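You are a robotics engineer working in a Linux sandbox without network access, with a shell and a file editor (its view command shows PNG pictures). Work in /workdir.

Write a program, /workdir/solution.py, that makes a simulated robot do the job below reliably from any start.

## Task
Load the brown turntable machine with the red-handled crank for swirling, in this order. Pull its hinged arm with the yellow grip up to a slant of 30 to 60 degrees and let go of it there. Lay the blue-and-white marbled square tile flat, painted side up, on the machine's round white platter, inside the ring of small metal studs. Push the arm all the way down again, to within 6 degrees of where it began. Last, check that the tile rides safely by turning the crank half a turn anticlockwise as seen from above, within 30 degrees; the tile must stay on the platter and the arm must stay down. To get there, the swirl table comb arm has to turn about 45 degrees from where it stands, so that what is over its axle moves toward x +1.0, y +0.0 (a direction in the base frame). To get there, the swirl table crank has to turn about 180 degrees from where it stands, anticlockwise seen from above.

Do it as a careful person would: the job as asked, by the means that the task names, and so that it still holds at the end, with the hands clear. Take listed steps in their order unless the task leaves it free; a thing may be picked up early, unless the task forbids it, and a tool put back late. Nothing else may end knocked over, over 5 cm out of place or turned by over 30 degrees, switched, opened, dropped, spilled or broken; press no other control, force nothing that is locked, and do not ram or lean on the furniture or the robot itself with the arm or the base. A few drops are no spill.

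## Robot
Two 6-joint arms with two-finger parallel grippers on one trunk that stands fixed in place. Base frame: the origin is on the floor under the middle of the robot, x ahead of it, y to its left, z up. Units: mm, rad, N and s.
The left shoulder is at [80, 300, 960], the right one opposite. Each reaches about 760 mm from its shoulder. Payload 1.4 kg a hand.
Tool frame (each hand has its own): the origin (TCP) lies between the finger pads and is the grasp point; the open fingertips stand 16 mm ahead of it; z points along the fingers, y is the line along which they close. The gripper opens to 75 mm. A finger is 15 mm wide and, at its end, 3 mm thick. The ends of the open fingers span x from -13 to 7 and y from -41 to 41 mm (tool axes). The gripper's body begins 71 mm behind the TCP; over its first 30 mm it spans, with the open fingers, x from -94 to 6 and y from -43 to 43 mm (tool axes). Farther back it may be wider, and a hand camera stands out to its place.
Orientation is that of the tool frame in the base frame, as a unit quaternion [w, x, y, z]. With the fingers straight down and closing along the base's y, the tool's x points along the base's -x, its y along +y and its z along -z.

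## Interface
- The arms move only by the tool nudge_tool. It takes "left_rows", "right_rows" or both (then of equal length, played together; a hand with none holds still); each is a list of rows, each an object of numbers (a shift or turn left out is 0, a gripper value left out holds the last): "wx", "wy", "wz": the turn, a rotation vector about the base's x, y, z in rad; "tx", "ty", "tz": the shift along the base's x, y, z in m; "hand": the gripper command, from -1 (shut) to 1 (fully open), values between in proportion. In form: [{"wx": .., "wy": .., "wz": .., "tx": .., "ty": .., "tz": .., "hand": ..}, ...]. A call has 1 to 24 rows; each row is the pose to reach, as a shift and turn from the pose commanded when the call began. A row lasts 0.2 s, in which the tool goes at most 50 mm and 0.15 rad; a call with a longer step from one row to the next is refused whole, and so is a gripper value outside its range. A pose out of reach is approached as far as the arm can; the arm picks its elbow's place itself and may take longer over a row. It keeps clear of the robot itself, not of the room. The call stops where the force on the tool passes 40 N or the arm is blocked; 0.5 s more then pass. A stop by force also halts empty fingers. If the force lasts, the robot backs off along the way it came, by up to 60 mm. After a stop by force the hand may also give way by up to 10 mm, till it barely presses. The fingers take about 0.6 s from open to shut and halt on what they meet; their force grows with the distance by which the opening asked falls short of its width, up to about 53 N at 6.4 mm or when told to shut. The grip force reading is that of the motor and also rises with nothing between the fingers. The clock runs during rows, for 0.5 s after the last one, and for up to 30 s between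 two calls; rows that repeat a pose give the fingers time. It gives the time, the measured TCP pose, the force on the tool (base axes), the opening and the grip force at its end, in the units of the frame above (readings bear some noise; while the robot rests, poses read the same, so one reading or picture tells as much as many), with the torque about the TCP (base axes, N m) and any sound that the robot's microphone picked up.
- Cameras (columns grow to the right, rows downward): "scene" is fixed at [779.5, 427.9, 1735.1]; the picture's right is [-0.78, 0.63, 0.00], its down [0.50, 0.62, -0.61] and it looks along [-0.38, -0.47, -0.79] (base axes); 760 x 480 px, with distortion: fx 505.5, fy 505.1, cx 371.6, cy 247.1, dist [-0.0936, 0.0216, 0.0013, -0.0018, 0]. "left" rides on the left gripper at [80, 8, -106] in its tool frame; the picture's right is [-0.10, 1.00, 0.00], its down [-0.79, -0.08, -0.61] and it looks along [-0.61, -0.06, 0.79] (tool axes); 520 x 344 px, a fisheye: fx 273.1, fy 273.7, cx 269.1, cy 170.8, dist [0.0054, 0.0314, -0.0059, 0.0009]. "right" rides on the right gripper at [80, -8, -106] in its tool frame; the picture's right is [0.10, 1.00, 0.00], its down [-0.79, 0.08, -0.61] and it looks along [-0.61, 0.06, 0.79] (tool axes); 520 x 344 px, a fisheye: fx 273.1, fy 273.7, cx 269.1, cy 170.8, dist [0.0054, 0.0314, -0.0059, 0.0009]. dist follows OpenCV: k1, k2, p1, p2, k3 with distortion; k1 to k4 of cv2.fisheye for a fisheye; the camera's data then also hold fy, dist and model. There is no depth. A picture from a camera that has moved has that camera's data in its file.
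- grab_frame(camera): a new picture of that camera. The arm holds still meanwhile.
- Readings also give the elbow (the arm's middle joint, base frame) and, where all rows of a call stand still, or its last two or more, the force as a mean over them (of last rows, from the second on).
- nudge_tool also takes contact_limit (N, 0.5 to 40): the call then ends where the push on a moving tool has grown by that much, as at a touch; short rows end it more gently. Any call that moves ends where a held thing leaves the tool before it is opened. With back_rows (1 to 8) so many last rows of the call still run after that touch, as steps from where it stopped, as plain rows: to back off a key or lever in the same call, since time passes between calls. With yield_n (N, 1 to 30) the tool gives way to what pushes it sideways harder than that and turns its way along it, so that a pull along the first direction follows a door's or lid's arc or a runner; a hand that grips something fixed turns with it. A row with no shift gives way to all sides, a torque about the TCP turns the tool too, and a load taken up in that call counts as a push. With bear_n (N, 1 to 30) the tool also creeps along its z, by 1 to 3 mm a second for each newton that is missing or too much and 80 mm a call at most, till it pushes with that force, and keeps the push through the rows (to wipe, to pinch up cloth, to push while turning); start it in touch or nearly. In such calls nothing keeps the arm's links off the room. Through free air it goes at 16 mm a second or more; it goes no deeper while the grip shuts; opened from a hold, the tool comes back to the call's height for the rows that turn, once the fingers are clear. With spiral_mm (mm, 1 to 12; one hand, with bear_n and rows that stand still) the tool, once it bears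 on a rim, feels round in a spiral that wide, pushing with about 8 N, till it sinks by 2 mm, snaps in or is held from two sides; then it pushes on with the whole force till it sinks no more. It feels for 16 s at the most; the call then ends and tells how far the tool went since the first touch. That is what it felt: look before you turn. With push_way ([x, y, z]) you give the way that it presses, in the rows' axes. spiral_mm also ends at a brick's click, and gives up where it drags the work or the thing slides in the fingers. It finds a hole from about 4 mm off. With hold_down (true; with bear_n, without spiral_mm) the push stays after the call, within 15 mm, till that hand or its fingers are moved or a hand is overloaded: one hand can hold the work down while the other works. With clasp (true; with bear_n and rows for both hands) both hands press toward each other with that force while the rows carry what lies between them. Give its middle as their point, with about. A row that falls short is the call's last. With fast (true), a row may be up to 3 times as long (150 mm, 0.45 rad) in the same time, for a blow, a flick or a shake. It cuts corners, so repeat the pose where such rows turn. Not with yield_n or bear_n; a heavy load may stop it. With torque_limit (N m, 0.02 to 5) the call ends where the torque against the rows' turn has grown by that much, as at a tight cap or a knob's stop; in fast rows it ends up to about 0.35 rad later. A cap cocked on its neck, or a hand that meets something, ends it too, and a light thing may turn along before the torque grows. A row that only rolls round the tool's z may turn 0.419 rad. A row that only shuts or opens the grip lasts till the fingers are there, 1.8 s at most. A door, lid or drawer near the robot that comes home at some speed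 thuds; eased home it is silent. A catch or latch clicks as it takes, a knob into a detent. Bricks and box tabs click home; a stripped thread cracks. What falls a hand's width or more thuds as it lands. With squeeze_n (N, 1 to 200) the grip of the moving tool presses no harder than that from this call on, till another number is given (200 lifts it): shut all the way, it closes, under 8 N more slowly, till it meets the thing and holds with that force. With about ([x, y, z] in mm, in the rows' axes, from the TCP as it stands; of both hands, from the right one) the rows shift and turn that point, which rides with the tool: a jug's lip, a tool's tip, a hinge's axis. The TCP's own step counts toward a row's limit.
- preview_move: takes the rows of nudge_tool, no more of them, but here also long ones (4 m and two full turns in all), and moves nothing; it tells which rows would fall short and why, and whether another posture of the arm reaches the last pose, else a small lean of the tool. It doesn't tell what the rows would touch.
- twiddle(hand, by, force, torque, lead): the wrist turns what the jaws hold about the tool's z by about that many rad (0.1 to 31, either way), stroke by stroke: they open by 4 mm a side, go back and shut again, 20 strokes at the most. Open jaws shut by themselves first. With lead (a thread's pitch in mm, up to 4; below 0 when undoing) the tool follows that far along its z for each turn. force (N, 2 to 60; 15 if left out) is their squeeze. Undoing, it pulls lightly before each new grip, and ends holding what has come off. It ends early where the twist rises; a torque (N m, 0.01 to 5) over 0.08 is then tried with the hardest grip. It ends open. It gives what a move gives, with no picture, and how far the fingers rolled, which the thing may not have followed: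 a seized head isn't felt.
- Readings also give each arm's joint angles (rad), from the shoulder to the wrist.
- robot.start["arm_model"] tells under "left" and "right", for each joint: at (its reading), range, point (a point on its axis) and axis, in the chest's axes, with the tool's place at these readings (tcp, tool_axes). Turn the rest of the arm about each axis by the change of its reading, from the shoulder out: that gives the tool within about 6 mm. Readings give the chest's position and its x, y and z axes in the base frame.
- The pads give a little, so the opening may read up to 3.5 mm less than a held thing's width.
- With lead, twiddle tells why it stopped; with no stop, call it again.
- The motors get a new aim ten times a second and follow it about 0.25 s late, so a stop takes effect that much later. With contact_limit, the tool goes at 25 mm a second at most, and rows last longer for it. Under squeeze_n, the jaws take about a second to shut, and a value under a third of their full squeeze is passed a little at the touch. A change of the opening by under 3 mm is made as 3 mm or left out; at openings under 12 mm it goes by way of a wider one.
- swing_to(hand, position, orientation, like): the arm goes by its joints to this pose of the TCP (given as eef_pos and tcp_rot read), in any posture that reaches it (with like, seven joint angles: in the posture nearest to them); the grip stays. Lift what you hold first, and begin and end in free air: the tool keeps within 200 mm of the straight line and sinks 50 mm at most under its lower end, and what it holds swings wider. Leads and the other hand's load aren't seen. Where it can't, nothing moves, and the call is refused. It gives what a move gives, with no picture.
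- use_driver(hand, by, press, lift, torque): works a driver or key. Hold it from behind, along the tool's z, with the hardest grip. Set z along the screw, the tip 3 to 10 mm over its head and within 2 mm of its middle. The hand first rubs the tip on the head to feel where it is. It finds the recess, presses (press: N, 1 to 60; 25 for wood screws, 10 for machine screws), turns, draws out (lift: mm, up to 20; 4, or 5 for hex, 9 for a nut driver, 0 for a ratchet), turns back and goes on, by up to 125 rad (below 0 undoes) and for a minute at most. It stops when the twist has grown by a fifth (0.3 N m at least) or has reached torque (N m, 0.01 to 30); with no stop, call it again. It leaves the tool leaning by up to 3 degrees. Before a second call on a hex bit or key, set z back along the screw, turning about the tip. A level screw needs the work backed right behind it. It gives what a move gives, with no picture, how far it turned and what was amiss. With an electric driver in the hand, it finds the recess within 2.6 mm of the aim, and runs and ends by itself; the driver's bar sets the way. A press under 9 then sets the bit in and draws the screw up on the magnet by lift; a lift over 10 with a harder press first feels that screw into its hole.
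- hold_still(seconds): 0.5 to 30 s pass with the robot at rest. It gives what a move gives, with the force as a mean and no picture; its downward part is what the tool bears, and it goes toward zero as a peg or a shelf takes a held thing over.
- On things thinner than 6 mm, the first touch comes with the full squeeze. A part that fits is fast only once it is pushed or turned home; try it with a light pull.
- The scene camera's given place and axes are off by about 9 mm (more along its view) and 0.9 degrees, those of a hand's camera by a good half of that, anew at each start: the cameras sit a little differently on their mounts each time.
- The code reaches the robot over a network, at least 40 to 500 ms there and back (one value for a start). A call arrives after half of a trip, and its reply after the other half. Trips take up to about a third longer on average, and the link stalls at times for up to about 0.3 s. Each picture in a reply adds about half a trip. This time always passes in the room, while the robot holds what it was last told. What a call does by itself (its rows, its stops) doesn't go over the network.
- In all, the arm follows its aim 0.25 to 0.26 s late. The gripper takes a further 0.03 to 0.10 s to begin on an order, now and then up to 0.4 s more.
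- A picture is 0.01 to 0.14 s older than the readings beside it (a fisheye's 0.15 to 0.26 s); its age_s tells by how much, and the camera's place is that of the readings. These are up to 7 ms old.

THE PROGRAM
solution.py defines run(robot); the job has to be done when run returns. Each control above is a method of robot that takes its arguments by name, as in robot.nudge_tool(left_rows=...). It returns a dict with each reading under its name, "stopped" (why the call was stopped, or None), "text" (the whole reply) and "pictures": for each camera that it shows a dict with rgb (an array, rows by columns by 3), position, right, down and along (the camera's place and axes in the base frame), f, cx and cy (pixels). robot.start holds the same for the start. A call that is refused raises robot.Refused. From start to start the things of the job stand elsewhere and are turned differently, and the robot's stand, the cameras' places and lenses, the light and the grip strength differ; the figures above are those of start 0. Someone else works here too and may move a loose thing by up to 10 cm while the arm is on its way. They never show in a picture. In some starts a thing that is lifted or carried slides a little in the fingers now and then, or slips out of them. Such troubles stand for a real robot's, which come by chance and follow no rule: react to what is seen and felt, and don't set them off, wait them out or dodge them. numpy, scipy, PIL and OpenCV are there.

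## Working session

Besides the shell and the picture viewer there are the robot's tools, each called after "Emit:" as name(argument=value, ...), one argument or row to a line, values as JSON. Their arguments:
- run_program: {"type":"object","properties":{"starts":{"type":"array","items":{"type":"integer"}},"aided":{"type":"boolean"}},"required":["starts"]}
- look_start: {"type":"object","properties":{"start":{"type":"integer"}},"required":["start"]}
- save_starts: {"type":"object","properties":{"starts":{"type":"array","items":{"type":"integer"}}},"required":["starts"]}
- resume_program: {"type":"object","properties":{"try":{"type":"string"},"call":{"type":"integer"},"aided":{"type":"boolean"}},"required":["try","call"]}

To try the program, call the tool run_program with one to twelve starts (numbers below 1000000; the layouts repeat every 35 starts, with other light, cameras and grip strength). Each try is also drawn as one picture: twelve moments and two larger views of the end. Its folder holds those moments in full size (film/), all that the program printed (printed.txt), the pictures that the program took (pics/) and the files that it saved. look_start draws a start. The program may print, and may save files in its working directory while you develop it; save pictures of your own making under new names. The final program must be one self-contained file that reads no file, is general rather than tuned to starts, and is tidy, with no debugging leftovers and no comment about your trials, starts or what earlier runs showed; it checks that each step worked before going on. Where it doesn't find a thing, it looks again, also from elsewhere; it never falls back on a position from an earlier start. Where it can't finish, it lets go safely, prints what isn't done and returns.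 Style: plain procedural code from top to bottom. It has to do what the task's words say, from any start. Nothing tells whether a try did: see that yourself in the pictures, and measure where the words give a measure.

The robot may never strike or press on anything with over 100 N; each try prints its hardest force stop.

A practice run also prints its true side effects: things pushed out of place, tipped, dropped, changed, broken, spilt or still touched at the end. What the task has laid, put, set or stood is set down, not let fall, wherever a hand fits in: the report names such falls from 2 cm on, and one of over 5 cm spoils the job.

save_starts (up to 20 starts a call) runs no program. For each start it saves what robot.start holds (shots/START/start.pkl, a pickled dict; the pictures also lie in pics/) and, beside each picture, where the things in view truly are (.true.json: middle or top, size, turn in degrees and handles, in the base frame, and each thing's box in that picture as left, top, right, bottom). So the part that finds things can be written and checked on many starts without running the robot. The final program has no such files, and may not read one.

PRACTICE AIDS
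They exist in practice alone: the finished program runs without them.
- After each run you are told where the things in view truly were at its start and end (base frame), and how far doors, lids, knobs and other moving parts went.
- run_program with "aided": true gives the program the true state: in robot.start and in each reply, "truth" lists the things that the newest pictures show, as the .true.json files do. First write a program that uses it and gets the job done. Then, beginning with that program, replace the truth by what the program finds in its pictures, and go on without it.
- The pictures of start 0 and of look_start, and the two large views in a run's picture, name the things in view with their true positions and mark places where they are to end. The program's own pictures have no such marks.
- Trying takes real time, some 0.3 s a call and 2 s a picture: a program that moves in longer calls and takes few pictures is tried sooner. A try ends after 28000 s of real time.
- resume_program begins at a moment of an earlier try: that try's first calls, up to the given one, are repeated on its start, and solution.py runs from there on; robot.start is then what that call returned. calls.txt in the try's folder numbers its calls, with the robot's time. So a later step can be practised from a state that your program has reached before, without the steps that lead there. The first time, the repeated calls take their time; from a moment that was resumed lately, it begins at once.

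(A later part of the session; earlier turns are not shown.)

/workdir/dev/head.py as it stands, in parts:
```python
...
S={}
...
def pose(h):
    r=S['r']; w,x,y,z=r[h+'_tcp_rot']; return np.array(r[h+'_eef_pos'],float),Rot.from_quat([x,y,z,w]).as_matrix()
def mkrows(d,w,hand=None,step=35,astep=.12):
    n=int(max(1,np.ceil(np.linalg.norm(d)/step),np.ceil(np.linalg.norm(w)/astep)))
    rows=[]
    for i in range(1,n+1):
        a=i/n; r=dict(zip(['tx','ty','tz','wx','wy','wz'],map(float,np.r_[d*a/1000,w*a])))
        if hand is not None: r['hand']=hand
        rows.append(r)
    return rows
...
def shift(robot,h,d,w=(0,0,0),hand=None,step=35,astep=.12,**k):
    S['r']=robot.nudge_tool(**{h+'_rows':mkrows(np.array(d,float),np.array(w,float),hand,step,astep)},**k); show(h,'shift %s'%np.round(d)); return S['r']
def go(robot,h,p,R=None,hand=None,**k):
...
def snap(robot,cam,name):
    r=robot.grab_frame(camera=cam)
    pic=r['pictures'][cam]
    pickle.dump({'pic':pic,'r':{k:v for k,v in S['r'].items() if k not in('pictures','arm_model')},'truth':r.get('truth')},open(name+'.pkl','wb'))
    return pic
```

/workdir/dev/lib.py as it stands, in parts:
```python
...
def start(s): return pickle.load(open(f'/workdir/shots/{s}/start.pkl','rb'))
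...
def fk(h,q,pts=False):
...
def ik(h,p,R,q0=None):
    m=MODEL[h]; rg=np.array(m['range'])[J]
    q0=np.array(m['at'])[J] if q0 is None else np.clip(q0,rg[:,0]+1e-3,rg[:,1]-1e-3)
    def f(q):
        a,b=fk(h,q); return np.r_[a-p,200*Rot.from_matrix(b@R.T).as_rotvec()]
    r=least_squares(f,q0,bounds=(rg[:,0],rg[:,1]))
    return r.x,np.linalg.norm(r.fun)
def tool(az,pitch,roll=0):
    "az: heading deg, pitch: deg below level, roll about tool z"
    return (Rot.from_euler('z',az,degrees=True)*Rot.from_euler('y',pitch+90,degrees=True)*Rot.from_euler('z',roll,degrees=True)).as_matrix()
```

View /tmp/t.png

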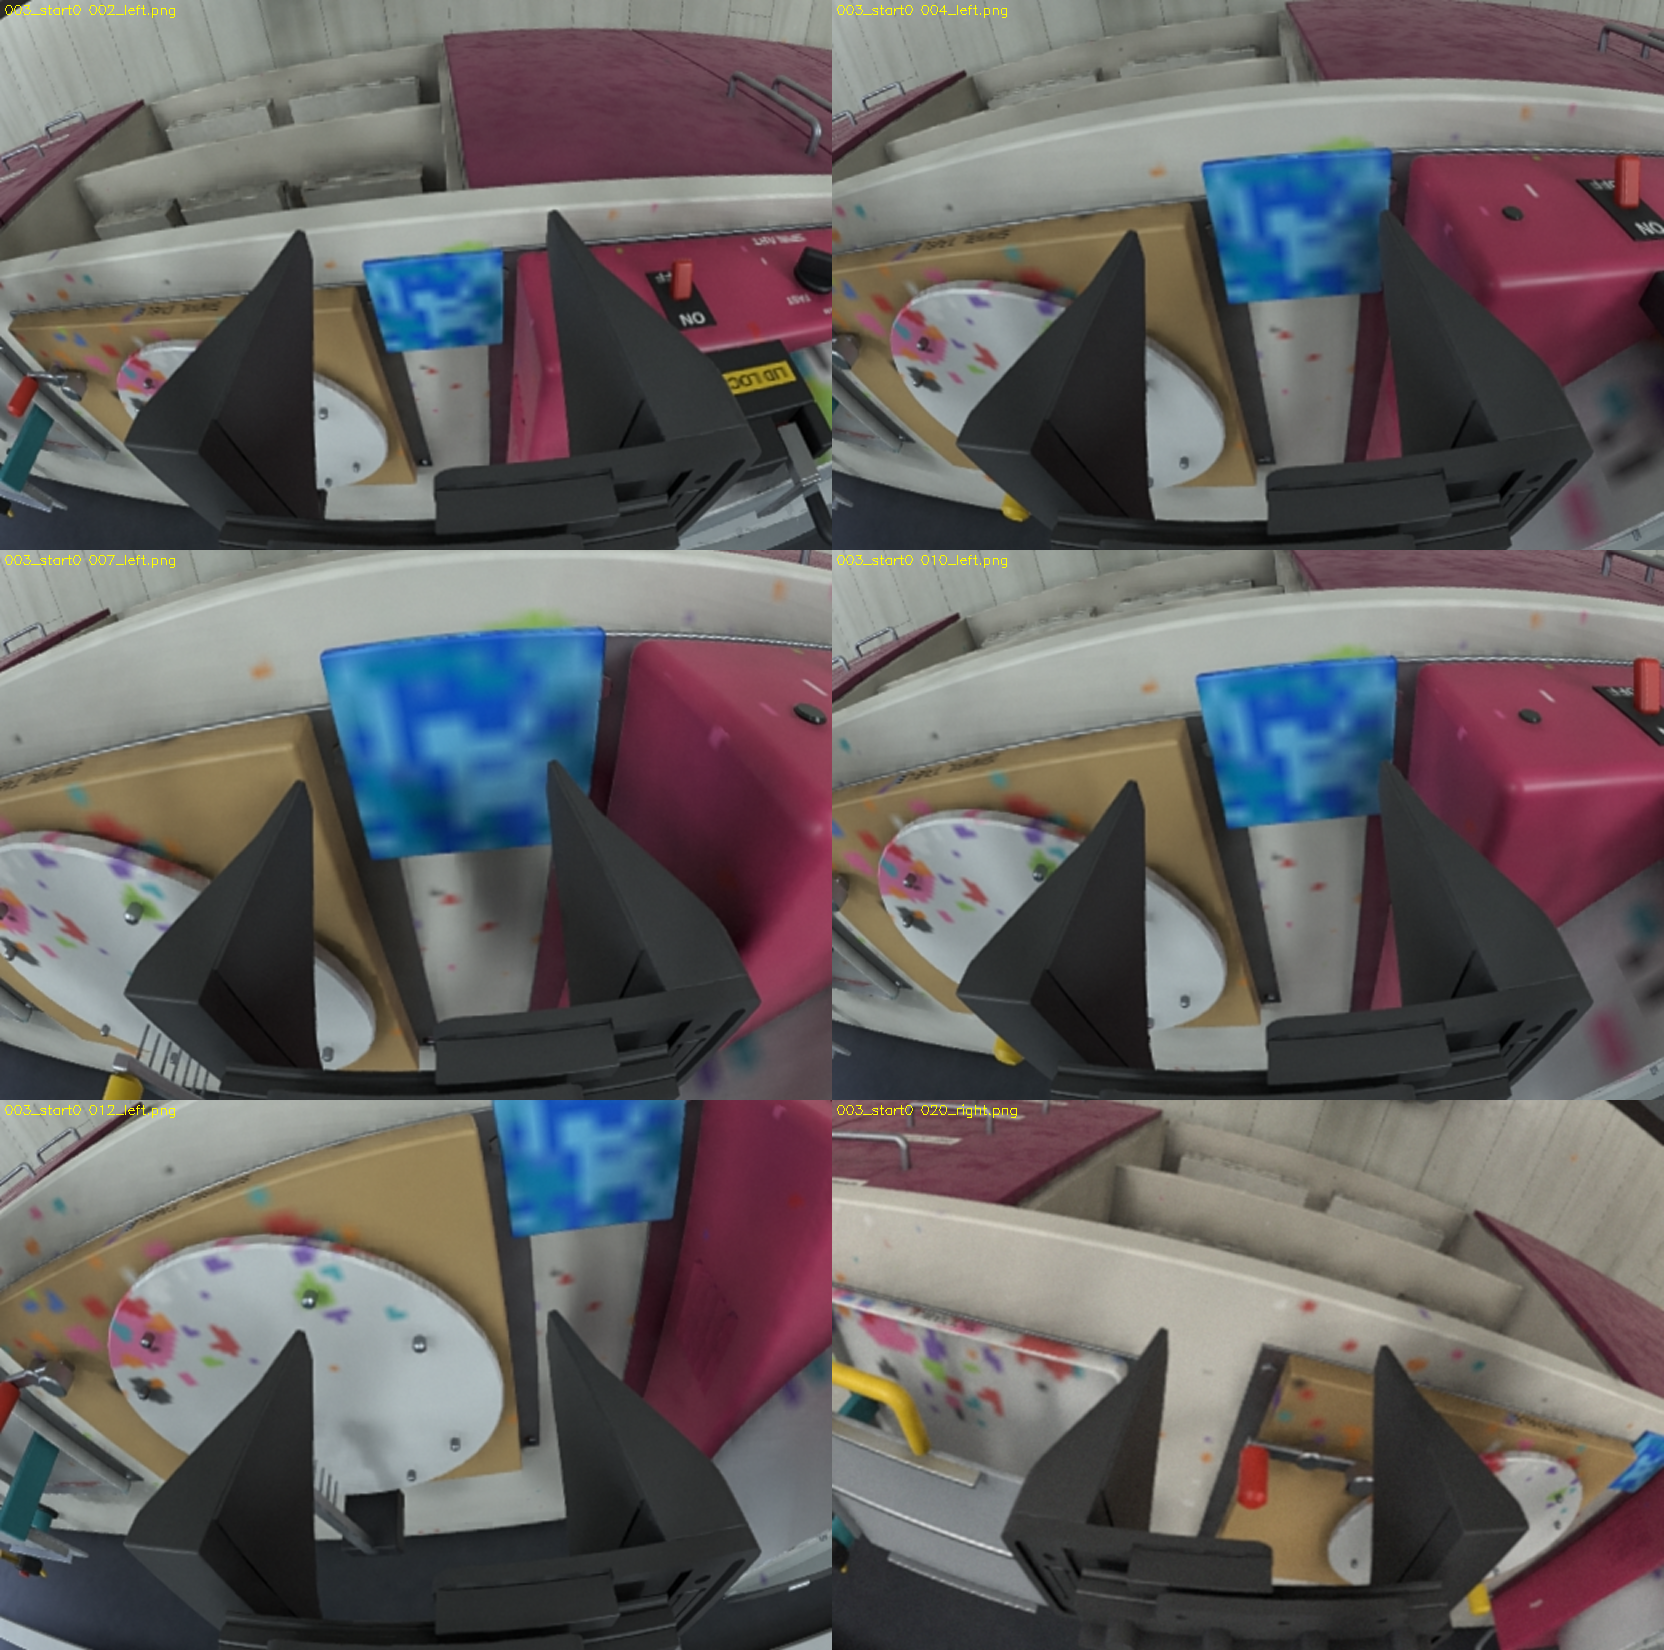

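```bash
cd /workdir/dev; cat > reach.py <<'E'
from lib import *
def best(h,p,R):
    b=None
    for q0 in [None,[0,-.5,2.6,-.3,1.57,1.5],[0,-.5,2.6,-.3,1.57,-1.5],[.5,.9,.9,.5,1.57,0]]:
        q,e=ik(h,np.array(p,float),R,None if q0 is None else np.array(q0))
        if b is None or e<b[1]-.01: b=(q,e)
    return b
Ps=[(560,0),(560,150),(610,0),(610,100)]
def t(name,h,rel,R):
    print(name)
    for P in Ps:
        q,e=best(h,np.array([P[0],P[1],925])+rel,R); pts=fk(h,q,True)[2]
        print('   ',P,q,'err %.1f'%e,'j4',pts[3].round(),'j5',pts[4].round())
if __name__=='__main__':
  for pit in [35,50,60]:
    t(f'grip pitch {pit}','left',[-8,0,80],tool(0,pit))
  for pit in [40,50,60]:
    t(f'grip up pitch {pit}','left',[65,0,202],tool(0,pit))
  for pit in [35,45]:
    for roll in [90]:
        t(f'tile grasp {pit} {roll}','left',[-245,220,-35],tool(0,pit,roll))
        t(f'tile grasp {pit} {roll}','left',[-245,220,-35],tool(0,pit,-roll))
  t('slide','left',[-45,215,-30],tool(0,75))
  t('slide far','left',[50,215,-30],tool(0,60))
  t('crank a','right',[-100,-267,35],tool(10,80))
  t('crank b','right',[-55,-222,35],tool(10,75))
  t('crank c','right',[-100,-177,35],tool(10,75))
E
python3 reach.py
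```

```text
grip pitch 35
    (560, 0) [0.67 0.64 1.11 0.54 2.1  0.42] err 0.0 j4 [ 398.   34. 1186.] j5 [ 462.  -16. 1166.]
    (560, 150) [0.38 0.31 1.63 0.28 1.88 0.22] err 0.0 j4 [ 386.  172. 1181.] j5 [ 463.  141. 1168.]
    (610, 0) [0.61 0.88 0.71 0.69 2.06 0.38] err 0.0 j4 [ 445.   32. 1184.] j5 [ 512.  -15. 1166.]
    (610, 100) [0.43 0.58 1.23 0.42 1.92 0.26] err 0.0 j4 [ 438.  125. 1182.] j5 [ 513.   90. 1168.]
grip pitch 50
    (560, 0) [0.62 1.05 0.24 1.24 1.95 0.5 ] err 4.6 j4 [ 440.   28. 1218.] j5 [ 501.  -16. 1181.]
    (560, 150) [0.34 0.51 1.19 0.77 1.79 0.27] err 0.0 j4 [ 436.  165. 1219.] j5 [ 508.  140. 1185.]
    (610, 0) [0.57 1.09 0.24 1.09 1.92 0.43] err 26.6 j4 [ 462.   43. 1201.] j5 [ 528.    1. 1172.]
    (610, 100) [0.4  0.96 0.4  1.12 1.83 0.32] err 0.0 j4 [ 487.  118. 1219.] j5 [ 558.   88. 1185.]
grip pitch 60
    (560, 0) [0.59 1.04 0.24 1.3  1.85 0.51] err 27.8 j4 [ 447.   40. 1220.] j5 [ 507.   -0. 1178.]
    (560, 150) [0.32 0.73 0.76 1.15 1.73 0.28] err 0.0 j4 [ 473.  161. 1236.] j5 [ 540.  139. 1190.]
    (610, 0) [0.54 1.08 0.24 1.16 1.83 0.45] err 50.5 j4 [ 467.   55. 1204.] j5 [ 532.   15. 1169.]
    (610, 100) [0.38 1.04 0.24 1.27 1.76 0.32] err 24.3 j4 [ 492.  126. 1220.] j5 [ 561.   99. 1180.]
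grip up pitch 40
    (560, 0) [0.57 0.94 0.24 0.95 1.98 0.32] err 53.2 j4 [ 427.   64. 1266.] j5 [ 497.   19. 1260.]
    (560, 150) [0.31 0.86 0.24 1.12 1.81 0.19] err 18.9 j4 [ 451.  174. 1297.] j5 [ 530.  149. 1284.]
    (610, 0) [0.53 0.99 0.24 0.8  1.94 0.26] err 75.2 j4 [ 451.   73. 1242.] j5 [ 524.   31. 1245.]
    (610, 100) [0.37 0.94 0.24 0.92 1.84 0.2 ] err 51.0 j4 [ 467.  142. 1264.] j5 [ 546.  112. 1261.]
grip up pitch 50
    (560, 0) [0.55 0.93 0.24 1.03 1.9  0.36] err 77.9 j4 [ 429.   74. 1270.] j5 [ 500.   31. 1258.]
    (560, 150) [0.3  0.86 0.24 1.19 1.76 0.2 ] err 45.3 j4 [ 453.  180. 1298.] j5 [ 531.  156. 1279.]
    (610, 0) [0.51 0.98 0.24 0.89 1.87 0.31] err 99.8 j4 [ 452.   83. 1248.] j5 [ 525.   42. 1244.]
    (610, 100) [0.35 0.93 0.24 1.   1.79 0.22] err 76.9 j4 [ 467.  149. 1268.] j5 [ 546.  121. 1259.]
grip up pitch 60
    (560, 0) [0.53 0.92 0.24 1.11 1.82 0.39] err 102.4 j4 [ 433.   84. 1273.] j5 [ 504.   43. 1255.]
    (560, 150) [0.28 0.86 0.24 1.26 1.71 0.22] err 71.6 j4 [ 455.  186. 1297.] j5 [ 532.  164. 1273.]
    (610, 0) [0.49 0.97 0.24 0.97 1.8  0.35] err 124.6 j4 [ 454.   92. 1252.] j5 [ 527.   53. 1243.]
    (610, 100) [0.34 0.93 0.24 1.07 1.74 0.25] err 102.9 j4 [ 468.  156. 1270.] j5 [ 546.  129. 1255.]
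tile grasp 35 90
    (560, 0) [ 0.81 -0.33  2.89 -0.2   2.2  -1.03] err 0.0 j4 [ 143.  214. 1038.] j5 [ 198.  156. 1013.]
    (560, 150) [-0.22 -0.72  3.05 -0.13  1.39 -1.7 ] err 3.2 j4 [ 123.  314. 1033.] j5 [ 204.  332. 1021.]
    (610, 0) [ 0.63 -0.13  2.78 -0.36  2.08 -1.17] err 0.0 j4 [ 184.  209. 1034.] j5 [ 250.  161. 1015.]
    (610, 100) [ 0.14 -0.33  2.94 -0.43  1.69 -1.49] err 0.0 j4 [ 169.  284. 1028.] j5 [ 251.  273. 1018.]
tile grasp 35 90
    (560, 0) [ 0.3  -0.7   3.05 -0.15  1.81  1.74] err 1.7 j4 [ 123.  281. 1031.] j5 [ 202.  257. 1019.]
    (560, 150) [-0.77 -0.37  2.92 -0.2   0.97  1.07] err 0.0 j4 [ 141.  377. 1037.] j5 [ 199.  433. 1014.]
    (610, 0) [ 0.21 -0.31  2.93 -0.43  1.74  1.69] err 0.0 j4 [ 170.  277. 1029.] j5 [ 251.  259. 1018.]
    (610, 100) [-0.36 -0.27  2.9  -0.42  1.28  1.36] err 0.0 j4 [ 173.  343. 1030.] j5 [ 251.  372. 1017.]
tile grasp 45 90
    (560, 0) [ 0.73 -0.34  2.75  0.09  2.06 -1.  ] err 0.0 j4 [ 165.  206. 1067.] j5 [ 221.  155. 1031.]
    (560, 150) [-0.19 -0.65  2.91  0.1   1.44 -1.7 ] err 0.0 j4 [ 146.  316. 1060.] j5 [ 225.  331. 1035.]
    (610, 0) [ 0.58 -0.15  2.63 -0.03  1.97 -1.13] err 0.0 j4 [ 208.  202. 1064.] j5 [ 273.  159. 1033.]
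    (610, 100) [ 0.13 -0.33  2.78 -0.08  1.66 -1.48] err 0.0 j4 [ 196.  283. 1060.] j5 [ 275.  272. 1035.]
tile grasp 45 90
    (560, 0) [ 0.26 -0.63  2.9   0.1   1.75  1.75] err 0.0 j4 [ 148.  277. 1061.] j5 [ 225.  257. 1035.]
    (560, 150) [-0.69 -0.38  2.77  0.09  1.1   1.04] err 0.0 j4 [ 163.  385. 1066.] j5 [ 221.  434. 1032.]
    (610, 0) [ 0.19 -0.32  2.77 -0.08  1.7   1.71] err 0.0 j4 [ 196.  274. 1060.] j5 [ 275.  259. 1035.]
    (610, 100) [-0.33 -0.28  2.74 -0.07  1.34  1.33] err 0.0 j4 [ 199.  348. 1061.] j5 [ 275.  373. 1035.]
slide
    (560, 0) [0.19 0.71 1.19 0.99 1.62 0.18] err 0.0 j4 [ 496.  218. 1139.] j5 [ 552.  208. 1077.]
    (560, 150) [-0.14  0.69  1.21  0.97  1.53 -0.14] err 0.0 j4 [ 496.  362. 1139.] j5 [ 552.  370. 1077.]
    (610, 0) [0.17 1.01 0.65 1.22 1.61 0.16] err 0.0 j4 [ 546.  218. 1139.] j5 [ 602.  209. 1077.]
    (610, 100) [-0.03  0.95  0.77  1.17  1.56 -0.03] err 0.0 j4 [ 545.  314. 1139.] j5 [ 603.  316. 1077.]
slide far
    (560, 0) [0.17 0.88 0.95 0.8  1.65 0.14] err 0.0 j4 [ 529.  221. 1125.] j5 [ 599.  209. 1081.]
    (560, 150) [-0.13  0.86  0.98  0.78  1.51 -0.11] err 0.0 j4 [ 528.  360. 1125.] j5 [ 599.  369. 1081.]
    (610, 0) [0.15 1.26 0.24 1.09 1.65 0.13] err 9.4 j4 [ 565.  223. 1120.] j5 [ 637.  212. 1078.]
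    (610, 100) [-0.03  1.25  0.24  1.11  1.56 -0.02] err 5.4 j4 [ 570.  314. 1122.] j5 [ 642.  316. 1079.]
crank a
    (560, 0) [ 0.09  0.52  1.23  1.22  1.56 -0.09] err 0.0 j4 [ 461. -266. 1204.] j5 [ 513. -261. 1138.]
    (560, 150) [0.42 0.72 0.92 1.34 1.61 0.24] err 0.0 j4 [ 463. -120. 1204.] j5 [ 510.  -99. 1138.]
    (610, 0) [ 0.08  0.79  0.79  1.39  1.55 -0.1 ] err 0.0 j4 [ 511. -265. 1204.] j5 [ 563. -262. 1138.]
    (610, 100) [0.28 0.96 0.48 1.53 1.59 0.11] err 0.0 j4 [ 512. -168. 1204.] j5 [ 562. -154. 1138.]
crank b
    (560, 0) [ 0.17  0.66  1.01  1.21  1.57 -0.  ] err 0.0 j4 [ 486. -225. 1203.] j5 [ 542. -215. 1142.]
    (560, 150) [0.47 1.06 0.28 1.54 1.65 0.29] err 3.5 j4 [ 483.  -83. 1202.] j5 [ 535.  -57. 1141.]
    (610, 0) [ 0.16  1.08  0.25  1.54  1.57 -0.02] err 3.6 j4 [ 530. -226. 1202.] j5 [ 588. -217. 1142.]
    (610, 100) [0.35 1.1  0.24 1.48 1.61 0.16] err 18.3 j4 [ 511. -138. 1196.] j5 [ 568. -117. 1139.]
crank c
    (560, 0) [0.3  0.5  1.26 1.12 1.6  0.12] err 0.0 j4 [ 441. -183. 1203.] j5 [ 496. -166. 1142.]
    (560, 150) [0.6  0.9  0.59 1.41 1.68 0.41] err 0.0 j4 [ 445.  -37. 1204.] j5 [ 491.   -5. 1141.]
    (610, 0) [0.27 0.75 0.86 1.27 1.59 0.09] err 0.0 j4 [ 491. -182. 1203.] j5 [ 546. -167. 1142.]
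    (610, 100) [0.46 1.07 0.26 1.54 1.64 0.28] err 4.7 j4 [ 487.  -88. 1202.] j5 [ 538.  -63. 1141.]
```

```bash
cd /workdir/dev; cat > col.py <<'E'
from lib import *
def chroma(rgb):
    L=np.log(cv2.GaussianBlur(rgb.astype(np.float32),(0,0),.8)+6)
    a=L[...,0]-L[...,1]; b=L[...,1]-L[...,2]
    ok=(rgb.min(2)>60)&(rgb.max(2)<250)&(abs(a)<.25)&(abs(b)<.28)
    return a-np.median(a[ok]),b-np.median(b[ok]),L.mean(2)
if __name__=='__main__':
    W=[]
    for s in [7,8,9,11,16,18,31,32,34]:
        c=start(s)['pictures']['scene']
        a,b,l=chroma(c['rgb'])
        v=np.clip(128+b*200,0,255).astype(np.uint8)
        im=np.hstack([c['rgb'],np.dstack([v]*3)])
        W.append(cv2.resize(im,None,fx=.62,fy=.62,interpolation=cv2.INTER_AREA))
    W.append(W[0]*0)
    cv2.imwrite('/tmp/t.png',np.hstack([np.vstack(W[:5]),np.vstack(W[5:])])[:,:,::-1])
E
python3 col.py
```

```text
(no output)
```

View /tmp/t.png

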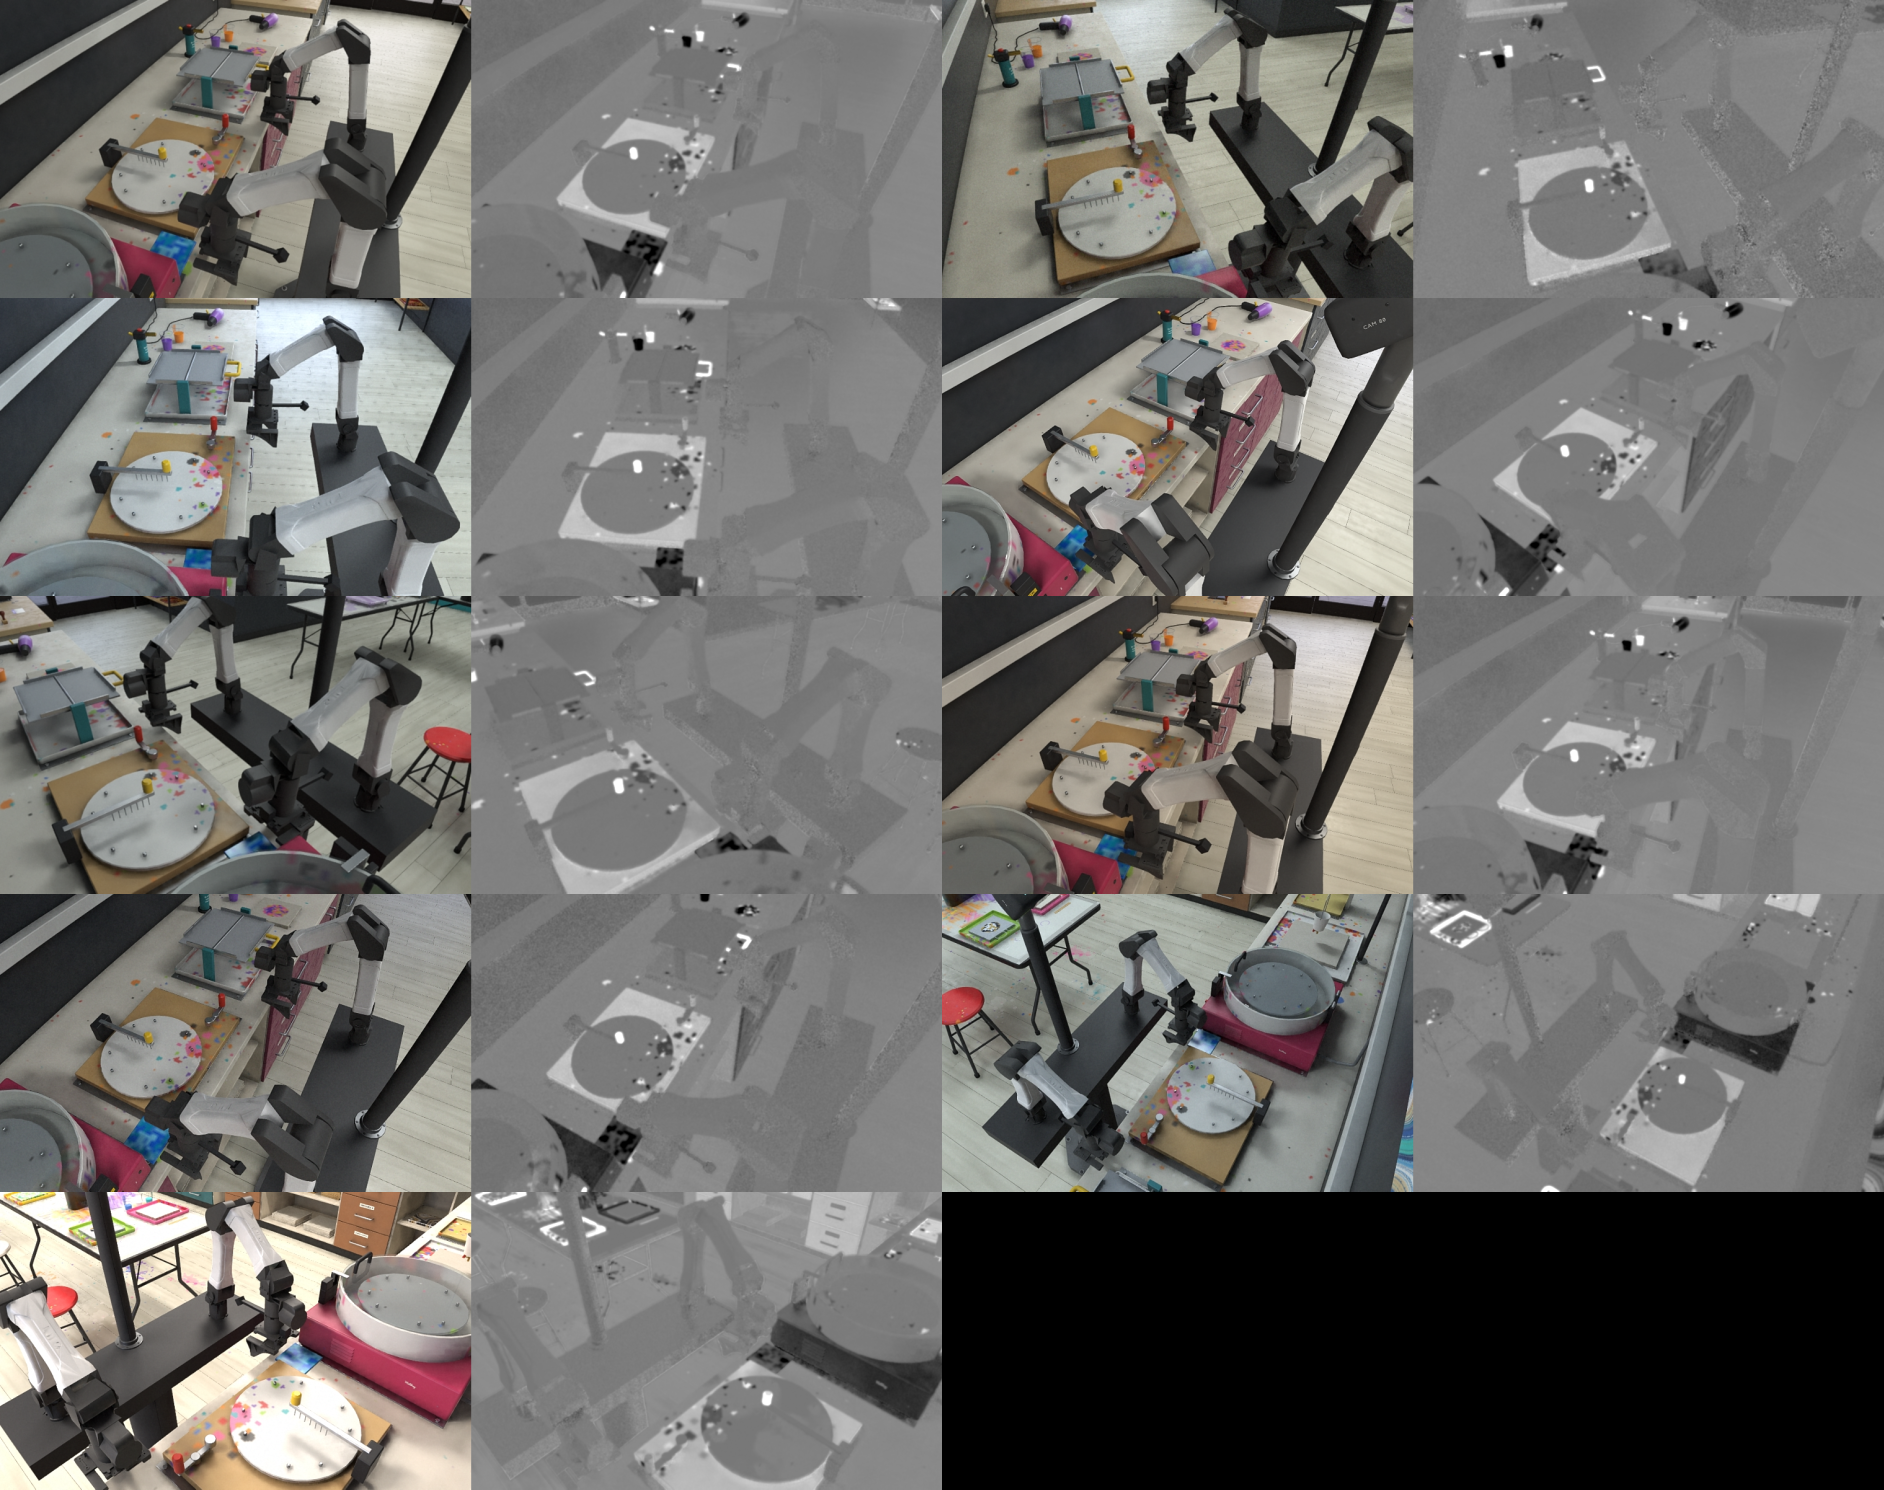

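```bash
cd /workdir; cat dev/head.py > solution.py; cat >> solution.py <<'E'
def prev(robot,h,p,R):
    p0,R0=pose(h); d=np.array(p,float)-p0; w=Rot.from_matrix(R@R0.T).as_rotvec()
    r=robot.preview_move(**{h+'_rows':mkrows(d,w,None,30,.1)}); print('preview',np.round(p),r['text'])
def run(robot):
    S['r']=robot.start
    T={x['name']:x for x in robot.start['truth']}
    P=np.array(T['swirl table platter top']['top'])
    p,R=pose('left')
    if p[2]>1000: go(robot,'left',[240,280,1030],tool(0,85))
    else: go(robot,'left',[p[0]-10,p[1],1000],tool(0,85))
    snap(robot,'left','l0')
    go(robot,'left',P+[-175,205,70],tool(0,78)); snap(robot,'left','l1')
    shift(robot,'left',[0,0,0],hand=0.0); snap(robot,'left','l1h')
    shift(robot,'left',[0,0,0],hand=-1.0); snap(robot,'left','l1c')
    go(robot,'left',P+[-150,120,130],tool(-20,60),hand=1.0); snap(robot,'left','l2a')
    go(robot,'left',P+[-80,40,140],tool(-25,50)); snap(robot,'left','l2')
    go(robot,'left',P+[-60,0,105],tool(0,25)); snap(robot,'left','l3')
    prev(robot,'left',P+[55,0,200],tool(0,10))
    prev(robot,'left',P+[55,0,200],tool(0,20))
    go(robot,'left',P+[-150,120,130],tool(-20,50))
    go(robot,'left',P+[-220,180,110],tool(0,45,90)); snap(robot,'left','l4a')
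    prev(robot,'left',P+[-275,220,-40],tool(0,40,90))
    prev(robot,'left',P+[-275,220,-40],tool(0,50,90))
    go(robot,'left',P+[-250,220,20],tool(0,45,90)); snap(robot,'left','l4');snap(robot,'scene','s4')
    go(robot,'left',P+[-200,160,130],tool(0,45,0))
    go(robot,'left',P+[-220,180,110],tool(0,45,-90)); snap(robot,'left','l5a')
    prev(robot,'left',P+[-275,220,-40],tool(0,40,-90))
    prev(robot,'left',P+[-275,220,-40],tool(0,50,-90))
    go(robot,'left',P+[-250,220,20],tool(0,45,-90)); snap(robot,'left','l5');snap(robot,'scene','s5')
    p,R=pose('right')
    go(robot,'right',[p[0]-10,p[1],1010],tool(0,85))
    go(robot,'right',P+[-160,-230,120],tool(15,62));snap(robot,'right','r1')
    go(robot,'right',P+[-125,-267,80],tool(5,60));snap(robot,'right','r2')
    go(robot,'right',P+[-140,-100,130],tool(35,55));snap(robot,'right','r3')
E
```

```text
(no output)
```

Emit:
run_program(
  starts=[2,6,12],
  aided=true,
)

```text
start 2: the program ran to its end; ended at 41 s after 39 calls; force stops 0; side effects: none; picture: runs/004_start2/film.png
truly, at the start (base frame, mm): swirl table comb arm middle [616.0, 150.0, 982.0], turned to -0.0 degrees (shut 0.0, open 95.0); ceramic tile middle [429.0, 370.0, 887.0], turned -180.0 degrees; swirl table platter top top [560.0, 150.0, 925.0], turned -90.0 degrees; swirl table crank middle [460.0, -81.0, 935.0], turned to 0.0 degrees (shut 0.0, open 360.0); spin art machine power switch middle [358.0, 530.0, 943.0], turned to -0.0 degrees (shut 0.0, open 50.0); swirl table platter middle [560.0, 150.0, 919.0], turned to 0.0 degrees (shut 0.0, open 360.0); tilt table deck middle [568.0, -400.0, 1008.0], turned to 0.0 degrees (shut 0.0, open 28.0); spin art machine speed dial middle [359.0, 650.0, 948.0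], turned to 0.0 degrees (shut 0.0, open 120.0)
truly, at the end (base frame, mm): swirl table comb arm middle [616.0, 150.0, 982.0], turned to -0.0 degrees (shut 0.0, open 95.0); ceramic tile middle [429.0, 370.0, 887.0], turned -180.0 degrees; swirl table platter top top [560.0, 150.0, 925.0], turned -90.0 degrees; swirl table crank middle [460.0, -81.0, 935.0], turned to 0.0 degrees (shut 0.0, open 360.0); spin art machine power switch middle [358.0, 530.0, 943.0], turned to -0.0 degrees (shut 0.0, open 50.0); swirl table platter middle [560.0, 150.0, 919.0], turned to 0.0 degrees (shut 0.0, open 360.0); spin art machine speed dial middle [359.0, 650.0, 948.0], turned to 0.0 degrees (shut 0.0, open 120.0); spin art machine platter middle [600.0, 650.0, 1033.0], turned to 0.0 degrees (shut 0.0, open 360.0); spin art machine lid middle [594.0, 649.0, 1076.0], turned to -0.0 degrees (shut 0.0, open 100.0)
truly, parts that move: swirl table comb arm turns from 0 (shut) to 95 (open) degrees: -0 at the start, -0 to -0 on the way, -0 at the end; swirl table crank turns from 0 (shut) to 360 (open) degrees: 0 at the start, 0 to 0 on the way, 0 at the end; spin art machine power switch turns from 0 (shut) to 50 (open) degrees: -0 at the start, -0 to -0 on the way, -0 at the end; swirl table platter turns from 0 (shut) to 360 (open) degrees: 0 at the start, 0 to 0 on the way, 0 at the end; tilt table deck turns from 0 (shut) to 28 (open) degrees: 0 at the start, 0 to 0 on the way, 0 at the end; spin art machine speed dial turns from 0 (shut) to 120 (open) degrees: 0 at the start, 0 to 0 on the way, 0 at the end; spin art machine platter turns from 0 (shut) to 360 (open) degrees: 0 at the start, 0 to 0 on the way, 0 at the end; spin art machine lid turns from 0 (shut) to 100 (open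) degrees: -0 at the start, -0 to -0 on the way, -0 at the end
] err [-0.2  1.   2.1] [ 0.  -0.3 -0.6] left 10.7 [479.8, 191.0, 1067.1] F [-6.1, 1.7, -4.7] gap 74.9 0.2 q [0.216, 0.185, 0.0, 1.386, 0.88, 1.424, -0.178] stop None
go [ 500.  150. 1030.] err [ 2.5 -1.1  0.5] [ 0.2 -0.1 -0.1] left 13.1 [502.5, 148.9, 1030.5] F [1.9, -0.6, 0.9] gap 74.9 0.0 q [0.454, 0.044, 0.0, 1.963, 0.038, 1.977, 0.197] stop None
preview [ 615.  150. 1125.] every row is in reach
preview [ 615.  150. 1125.] every row is in reach
go [ 410.  270. 1055.] err [-1.5 -0.2 -1.5] [-0.4 -0.2  0.2] left 16.0 [408.5, 269.8, 1053.5] F [0.5, -0.2, -2.5] gap 74.9 0.2 q [0.016, -0.133, 0.0, 1.765, 0.836, 1.354, -0.251] stop None
go [ 340.  330. 1035.] err [ 1.2 -2.1  1.1] [-0.   0.2 -0.2] left 19.2 [341.2, 327.9, 1036.1] F [1.3, -1.4, 0.8] gap 74.9 0.0 q [0.096, -0.637, 0.0, 2.311, 0.689, 1.635, -1.506] stop None
preview [285. 370. 885.] every row is in reach
preview [285. 370. 885.] every row is in reach
go [310. 370. 945.] err [-2.5  2.7 -1.6] [0.3 0.1 0. ] left 21.8 [307.5, 372.7, 943.4] F [3.6, -1.8, 1.7] gap 74.9 0.1 q [-0.209, -0.798, 0.0, 2.73, 0.435, 1.428, -1.723] stop None
go [ 360.  310. 1055.] err [ 1.8 -0.6 -1.2] [ 0.6 -0.4  0.1] left 26.2 [361.8, 309.4, 1053.8] F [-1.7, -0.2, -2.5] gap 74.9 0.1 q [-0.037, -0.408, 0.0, 2.014, 0.745, 1.552, -0.031] stop None
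go [ 340.  330. 1035.] err [-0.6  0.5  0.9] [-0.1  0.3 -0.1] left 29.8 [339.4, 330.5, 1035.9] F [1.6, 0.2, 2.1] gap 74.9 0.1 q [-0.435, -0.565, 0.0, 2.272, 0.703, 1.267, 1.253] stop None
preview [285. 370. 885.] every row is in reach
preview [285. 370. 885.] every row is in reach
go [310. 370. 945.] err [1.8 0.6 2.3] [-0.1 -0.2  0.1] left 32.1 [311.8, 370.6, 947.3] F [1.2, -0.1, 2.1] gap 74.9 0.0 q [-0.709, -0.525, 0.0, 2.599, 0.415, 1.091, 1.03] stop None
go [ 286. -247. 1010.] err [ 1.3  0.8 -2.4] [0.1 0.6 0.2] right 34.5 [286.9, -246.4, 1007.6] F [-0.2, -0.7, -2.6] gap 74.9 0.0 q [0.206, -0.049, 0.0, 1.754, 1.361, 1.585, 0.202] stop None
go [ 400.  -80. 1045.] err [-2.9 -4.1  2.4] [ 0.3 -0.1 -0.6] right 36.5 [397.1, -84.1, 1047.4] F [-5.7, -5.5, -4.6] gap 74.9 0.0 q [0.6, 0.25, 0.0, 1.3, 1.124, 1.728, 0.314] stop None
go [ 435. -117. 1005.] err [3.4 7.9 6.5] [ 0.1 -0.8  1.1] right 38.1 [438.4, -109.1, 1011.5] F [2.2, 1.8, 3.8] gap 74.9 0.0 q [0.511, 0.283, 0.0, 1.415, 0.942, 1.775, 0.354] stop None
go [ 420.   50. 1055.] err [-1.8 -5.8 -1.7] [-0.1 -0.3 -1.3] right 40.3 [418.2, 44.2, 1053.3] F [-7.1, -7.9, -6.3] gap 74.9 0.1 q [0.791, 0.565, 0.0, 0.869, 1.103, 1.689, 0.164] stop None

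start 6: the program ran to its end; ended at 30 s after 39 calls; force stops 0; side effects: none; picture: runs/004_start6/film.png
truly, at the start (base frame, mm): swirl table comb arm middle [666.0, 0.0, 982.0], turned to -0.0 degrees (shut 0.0, open 95.0); ceramic tile middle [482.0, 220.0, 887.0], turned -180.0 degrees; swirl table platter top top [610.0, 0.0, 925.0], turned -90.0 degrees; swirl table crank middle [510.0, -231.0, 935.0], turned to 0.0 degrees (shut 0.0, open 360.0); spin art machine speed dial middle [409.0, 500.0, 948.0], turned to 0.0 degrees (shut 0.0, open 120.0); tilt table deck middle [618.0, -550.0, 1008.0], turned to 0.0 degrees (shut 0.0, open 28.0); spin art machine platter middle [650.0, 500.0, 1033.0], turned to 0.0 degrees (shut 0.0, open 360.0); swirl table platter middle [610.0, 0.0, 919.0], turned to 0.0 degrees (shut 0.0, open 360.0); spin art machine lid middle [644.0, 499.0, 1076.0], turned to -0.0 degrees (shut 0.0, open 100.0)
truly, at the end (base frame, mm): swirl table comb arm middle [666.0, 0.0, 982.0], turned to -0.0 degrees (shut 0.0, open 95.0); ceramic tile middle [482.0, 220.0, 887.0], turned -180.0 degrees; swirl table platter top top [610.0, 0.0, 925.0], turned -90.0 degrees; swirl table crank middle [510.0, -231.0, 935.0], turned to 0.0 degrees (shut 0.0, open 360.0); spin art machine power switch middle [408.0, 380.0, 943.0], turned to -0.0 degrees (shut 0.0, open 50.0); swirl table platter middle [610.0, 0.0, 919.0], turned to 0.0 degrees (shut 0.0, open 360.0); spin art machine speed dial middle [409.0, 500.0, 948.0], turned to 0.0 degrees (shut 0.0, open 120.0); spin art machine platter middle [650.0, 500.0, 1033.0], turned to 0.0 degrees (shut 0.0, open 360.0); spin art machine lid middle [644.0, 499.0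, 1076.0], turned to -0.0 degrees (shut 0.0, open 100.0)
truly, parts that move: swirl table comb arm turns from 0 (shut) to 95 (open) degrees: -0 at the start, -0 to -0 on the way, -0 at the end; swirl table crank turns from 0 (shut) to 360 (open) degrees: 0 at the start, 0 to 0 on the way, 0 at the end; spin art machine speed dial turns from 0 (shut) to 120 (open) degrees: 0 at the start, 0 to 0 on the way, 0 at the end; tilt table deck turns from 0 (shut) to 28 (open) degrees: 0 at the start, 0 to 0 on the way, 0 at the end; spin art machine platter turns from 0 (shut) to 360 (open) degrees: 0 at the start, 0 to 0 on the way, 0 at the end; swirl table platter turns from 0 (shut) to 360 (open) degrees: 0 at the start, 0 to 0 on the way, 0 at the end; spin art machine lid turns from 0 (shut) to 100 (open) degrees: -0 at the start, -0 to -0 on the way, -0 at the end; spin art machine power switch turns from 0 (shut) to 50 (open) degrees: -0 at the start, -0 to -0 on the way, -0 at the end
.1 -2.3] [ 0.2  0.1 -0.1] left 9.8 [553.8, 2.1, 1027.7] F [3.2, -2.6, 3.1] gap 75.0 0.1 q [0.689, 0.531, 0.0, 1.323, 0.262, 2.185, 0.332] stop None
preview [ 665.    0. 1125.] every row is in reach
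preview [ 665.    0. 1125.] left hand would fall short: row 4, 5 (row 4: the arm is stretched; short by 14.0 mm and 0.0 rad; no clear posture reaches the last pose from here; it does with the tool turned by [0.0, -0.524, 0.0] rad about the base axes)
go [ 460.  120. 1055.] err [-1.5 -5.3 -8.8] [0.5 0.6 0.3] left 11.5 [458.5, 114.7, 1046.2] F [-3.6, 0.1, -3.2] gap 75.0 0.0 q [0.456, 0.204, 0.0, 1.442, 0.817, 1.646, 0.084] stop None
go [ 390.  180. 1035.] err [1.5 1.  6. ] [-0.8  0.8 -0.5] left 14.5 [391.5, 181.0, 1041.0] F [0.6, 0.3, -2.1] gap 75.0 0.1 q [0.641, -0.19, 0.0, 2.002, 0.658, 1.988, -1.08] stop None
preview [335. 220. 885.] every row is in reach
preview [335. 220. 885.] every row is in reach
go [360. 220. 945.] err [-1.4 -0.8  3.6] [ 0.4 -0.4 -0.2] left 16.1 [358.6, 219.2, 948.6] F [2.7, -2.1, 2.3] gap 75.0 0.0 q [0.607, -0.325, 0.0, 2.492, 0.279, 1.991, -1.124] stop None
go [ 410.  160. 1055.] err [-1.8  2.  -2.9] [ 0.3 -0.  -0.1] left 19.6 [408.2, 162.0, 1052.1] F [-3.3, 2.0, -3.7] gap 75.0 0.0 q [0.489, -0.087, 0.0, 1.768, 0.737, 1.913, 0.354] stop None
go [ 390.  180. 1035.] err [ 0.5 -1.6  0.7] [-0.   0.3 -0.4] left 23.1 [390.5, 178.4, 1035.7] F [4.7, -2.1, 3.3] gap 75.0 0.1 q [0.346, -0.37, 0.0, 2.173, 0.586, 1.806, 1.819] stop None
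preview [335. 220. 885.] every row is in reach
preview [335. 220. 885.] every row is in reach
go [360. 220. 945.] err [ 0.3 -0.1  1.9] [-0.3 -0.3  0.5] left 24.5 [360.3, 219.9, 946.9] F [3.2, -3.3, 2.2] gap 75.0 0.0 q [0.197, -0.504, 0.0, 2.618, 0.246, 1.714, 1.721] stop None
go [ 297. -300. 1010.] err [-0.7  0.1 -4.3] [0.3 0.8 0.1] right 26.0 [296.1, -300.1, 1005.7] F [1.4, 1.1, -1.3] gap 75.0 0.0 q [-0.002, -0.033, 0.0, 1.747, 1.354, 1.566, -0.003] stop None
go [ 450. -230. 1045.] err [-3.4 -4.1  3.7] [-0.3 -0.1 -0.8] right 27.5 [446.6, -234.1, 1048.7] F [-5.9, -1.3, -3.9] gap 75.0 0.0 q [0.162, 0.204, 0.0, 1.354, 1.093, 1.536, -0.079] stop None
go [ 485. -267. 1005.] err [4.  5.  6.4] [ 0.2 -1.   1.2] right 28.6 [489.0, -262.0, 1011.4] F [-0.3, 0.7, 1.9] gap 75.0 0.0 q [0.086, 0.283, 0.0, 1.422, 0.895, 1.56, -0.019] stop None
go [ 470. -100. 1055.] err [ 2.2 -3.5 -4.2] [-0.1 -0.1 -1.1] right 30.2 [472.2, -103.5, 1050.8] F [-6.1, -2.9, -4.7] gap 75.0 0.1 q [0.424, 0.358, 0.0, 1.189, 0.991, 1.477, -0.138] stop None

start 12: the program ran to its end; ended at 38 s after 39 calls; force stops 0; side effects: none; picture: runs/004_start12/film.png
truly, at the start (base frame, mm): swirl table comb arm middle [616.0, 0.0, 982.0], turned to -0.0 degrees (shut 0.0, open 95.0); ceramic tile middle [430.0, 220.0, 887.0], turned -180.0 degrees; swirl table platter top top [560.0, 0.0, 925.0], turned -90.0 degrees; swirl table crank middle [460.0, -231.0, 935.0], turned to 0.0 degrees (shut 0.0, open 360.0); spin art machine speed dial middle [359.0, 500.0, 948.0], turned to 0.0 degrees (shut 0.0, open 120.0); spin art machine lid middle [594.0, 499.0, 1076.0], turned to -0.0 degrees (shut 0.0, open 100.0); spin art machine platter middle [600.0, 500.0, 1033.0], turned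 to 0.0 degrees (shut 0.0, open 360.0); tilt table deck middle [568.0, -550.0, 1008.0], turned to 0.0 degrees (shut 0.0, open 28.0); swirl table platter middle [560.0, 0.0, 919.0], turned to 0.0 degrees (shut 0.0, open 360.0)
truly, at the end (base frame, mm): swirl table comb arm middle [616.0, 0.0, 982.0], turned to -0.0 degrees (shut 0.0, open 95.0); ceramic tile middle [430.0, 220.0, 887.0], turned -180.0 degrees; swirl table platter top top [560.0, 0.0, 925.0], turned -90.0 degrees; swirl table crank middle [460.0, -231.0, 935.0], turned to 0.0 degrees (shut 0.0, open 360.0); spin art machine power switch middle [358.0, 380.0, 943.0], turned to -0.0 degrees (shut 0.0, open 50.0); swirl table platter middle [560.0, 0.0, 919.0], turned to 0.0 degrees (shut 0.0, open 360.0); spin art machine speed dial middle [359.0, 500.0, 948.0], turned to 0.0 degrees (shut 0.0, open 120.0); spin art machine platter middle [600.0, 500.0, 1033.0], turned to 0.0 degrees (shut 0.0, open 360.0); spin art machine lid middle [594.0, 499.0, 1076.0], turned to -0.0 degrees (shut 0.0, open 100.0)
truly, parts that move: swirl table comb arm turns from 0 (shut) to 95 (open) degrees: -0 at the start, -0 to -0 on the way, -0 at the end; swirl table crank turns from 0 (shut) to 360 (open) degrees: 0 at the start, 0 to 0 on the way, 0 at the end; spin art machine speed dial turns from 0 (shut) to 120 (open) degrees: 0 at the start, 0 to 0 on the way, 0 at the end; spin art machine lid turns from 0 (shut) to 100 (open) degrees: -0 at the start, -0 to -0 on the way, -0 at the end; spin art machine platter turns from 0 (shut) to 360 (open) degrees: 0 at the start, 0 to 0 on the way, 0 at the end; tilt table deck turns from 0 (shut) to 28 (open) degrees: 0 at the start, 0 to 0 on the way, 0 at the end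; swirl table platter turns from 0 (shut) to 360 (open) degrees: 0 at the start, 0 to 0 on the way, 0 at the end; spin art machine power switch turns from 0 (shut) to 50 (open) degrees: -0 at the start, -0 to -0 on the way, -0 at the end
 err [-2.6  1.6  7.4] [-0.7 -0.8 -0.2] left 10.4 [477.4, 41.6, 1072.4] F [-7.0, 5.1, -5.5] gap 74.5 0.1 q [0.574, 0.424, 0.0, 1.054, 0.951, 1.656, 0.105] stop None
go [ 500.    0. 1030.] err [ 2.  -1.3  5.2] [ 0.2 -0.2 -0.4] left 12.7 [502.0, -1.3, 1035.2] F [-1.0, 2.2, 0.7] gap 74.5 0.0 q [0.771, 0.38, 0.0, 1.51, 0.251, 2.251, 0.379] stop None
preview [ 615.    0. 1125.] every row is in reach
preview [ 615.    0. 1125.] every row is in reach
go [ 410.  120. 1055.] err [  0.5  -3.2 -11. ] [0.6 0.5 0.3] left 15.1 [410.5, 116.8, 1044.0] F [2.1, -1.9, 0.5] gap 74.5 0.1 q [0.517, 0.035, 0.0, 1.642, 0.789, 1.686, 0.129] stop None
go [ 340.  180. 1035.] err [0.5 1.9 4.8] [-0.9  0.6 -0.3] left 18.3 [340.5, 181.9, 1039.8] F [1.9, -1.8, 2.8] gap 74.5 0.1 q [0.771, -0.333, 0.0, 2.105, 0.749, 2.068, -0.96] stop None
preview [285. 220. 885.] every row is in reach
preview [285. 220. 885.] every row is in reach
go [310. 220. 945.] err [-0.1 -1.1  1.9] [ 0.2 -0.3 -0.2] left 20.5 [309.9, 218.9, 946.9] F [0.7, -4.5, 2.1] gap 74.5 0.1 q [0.761, -0.492, 0.0, 2.583, 0.419, 2.084, -0.986] stop None
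go [ 360.  160. 1055.] err [-1.6  1.2 -2.4] [ 0.4  0.1 -0.4] left 24.7 [358.4, 161.2, 1052.6] F [-4.2, 0.5, -4.9] gap 74.5 0.1 q [0.581, -0.239, 0.0, 1.885, 0.801, 1.969, 0.424] stop None
go [ 340.  180. 1035.] err [ 1.1 -0.2  1.6] [-0.  -0.  -0.2] left 28.2 [341.1, 179.8, 1036.6] F [1.8, -0.9, 2.5] gap 74.5 0.0 q [0.433, -0.56, 0.0, 2.271, 0.695, 1.869, 1.883] stop None
preview [285. 220. 885.] every row is in reach
preview [285. 220. 885.] every row is in reach
go [310. 220. 945.] err [0.7 0.8 2.8] [-0.5  0.2  0.5] left 30.2 [310.7, 220.8, 947.8] F [-0.5, -3.5, 3.6] gap 74.5 0.1 q [0.26, -0.77, 0.0, 2.704, 0.443, 1.754, 1.77] stop None
go [ 297. -300. 1010.] err [ 0.2 -0.6 -4.2] [ 0.3  0.8 -0.1] right 32.4 [297.1, -300.3, 1005.8] F [-0.6, 0.7, -3.7] gap 74.9 0.1 q [-0.005, -0.03, 0.0, 1.742, 1.356, 1.566, -0.003] stop None
go [ 400. -230. 1045.] err [-2.  -1.   3.8] [-0.3 -0.5 -0.5] right 34.1 [398.0, -231.0, 1048.8] F [-5.6, -2.0, -3.6] gap 74.9 0.1 q [0.199, 0.014, 0.0, 1.569, 1.063, 1.552, -0.051] stop None
go [ 435. -267. 1005.] err [1.1 5.3 4.6] [ 0.4 -1.   1.2] right 35.5 [436.1, -261.7, 1009.6] F [-3.6, -0.6, 1.0] gap 74.9 0.0 q [0.099, 0.077, 0.0, 1.676, 0.848, 1.562, -0.005] stop None
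go [ 420. -100. 1055.] err [ 1.5 -5.4 -2.8] [-0.4 -0.2 -0.8] right 37.6 [421.5, -105.4, 1052.2] F [-5.2, -3.8, -5.4] gap 74.9 0.1 q [0.48, 0.162, 0.0, 1.436, 0.935, 1.511, -0.098] stop None
```

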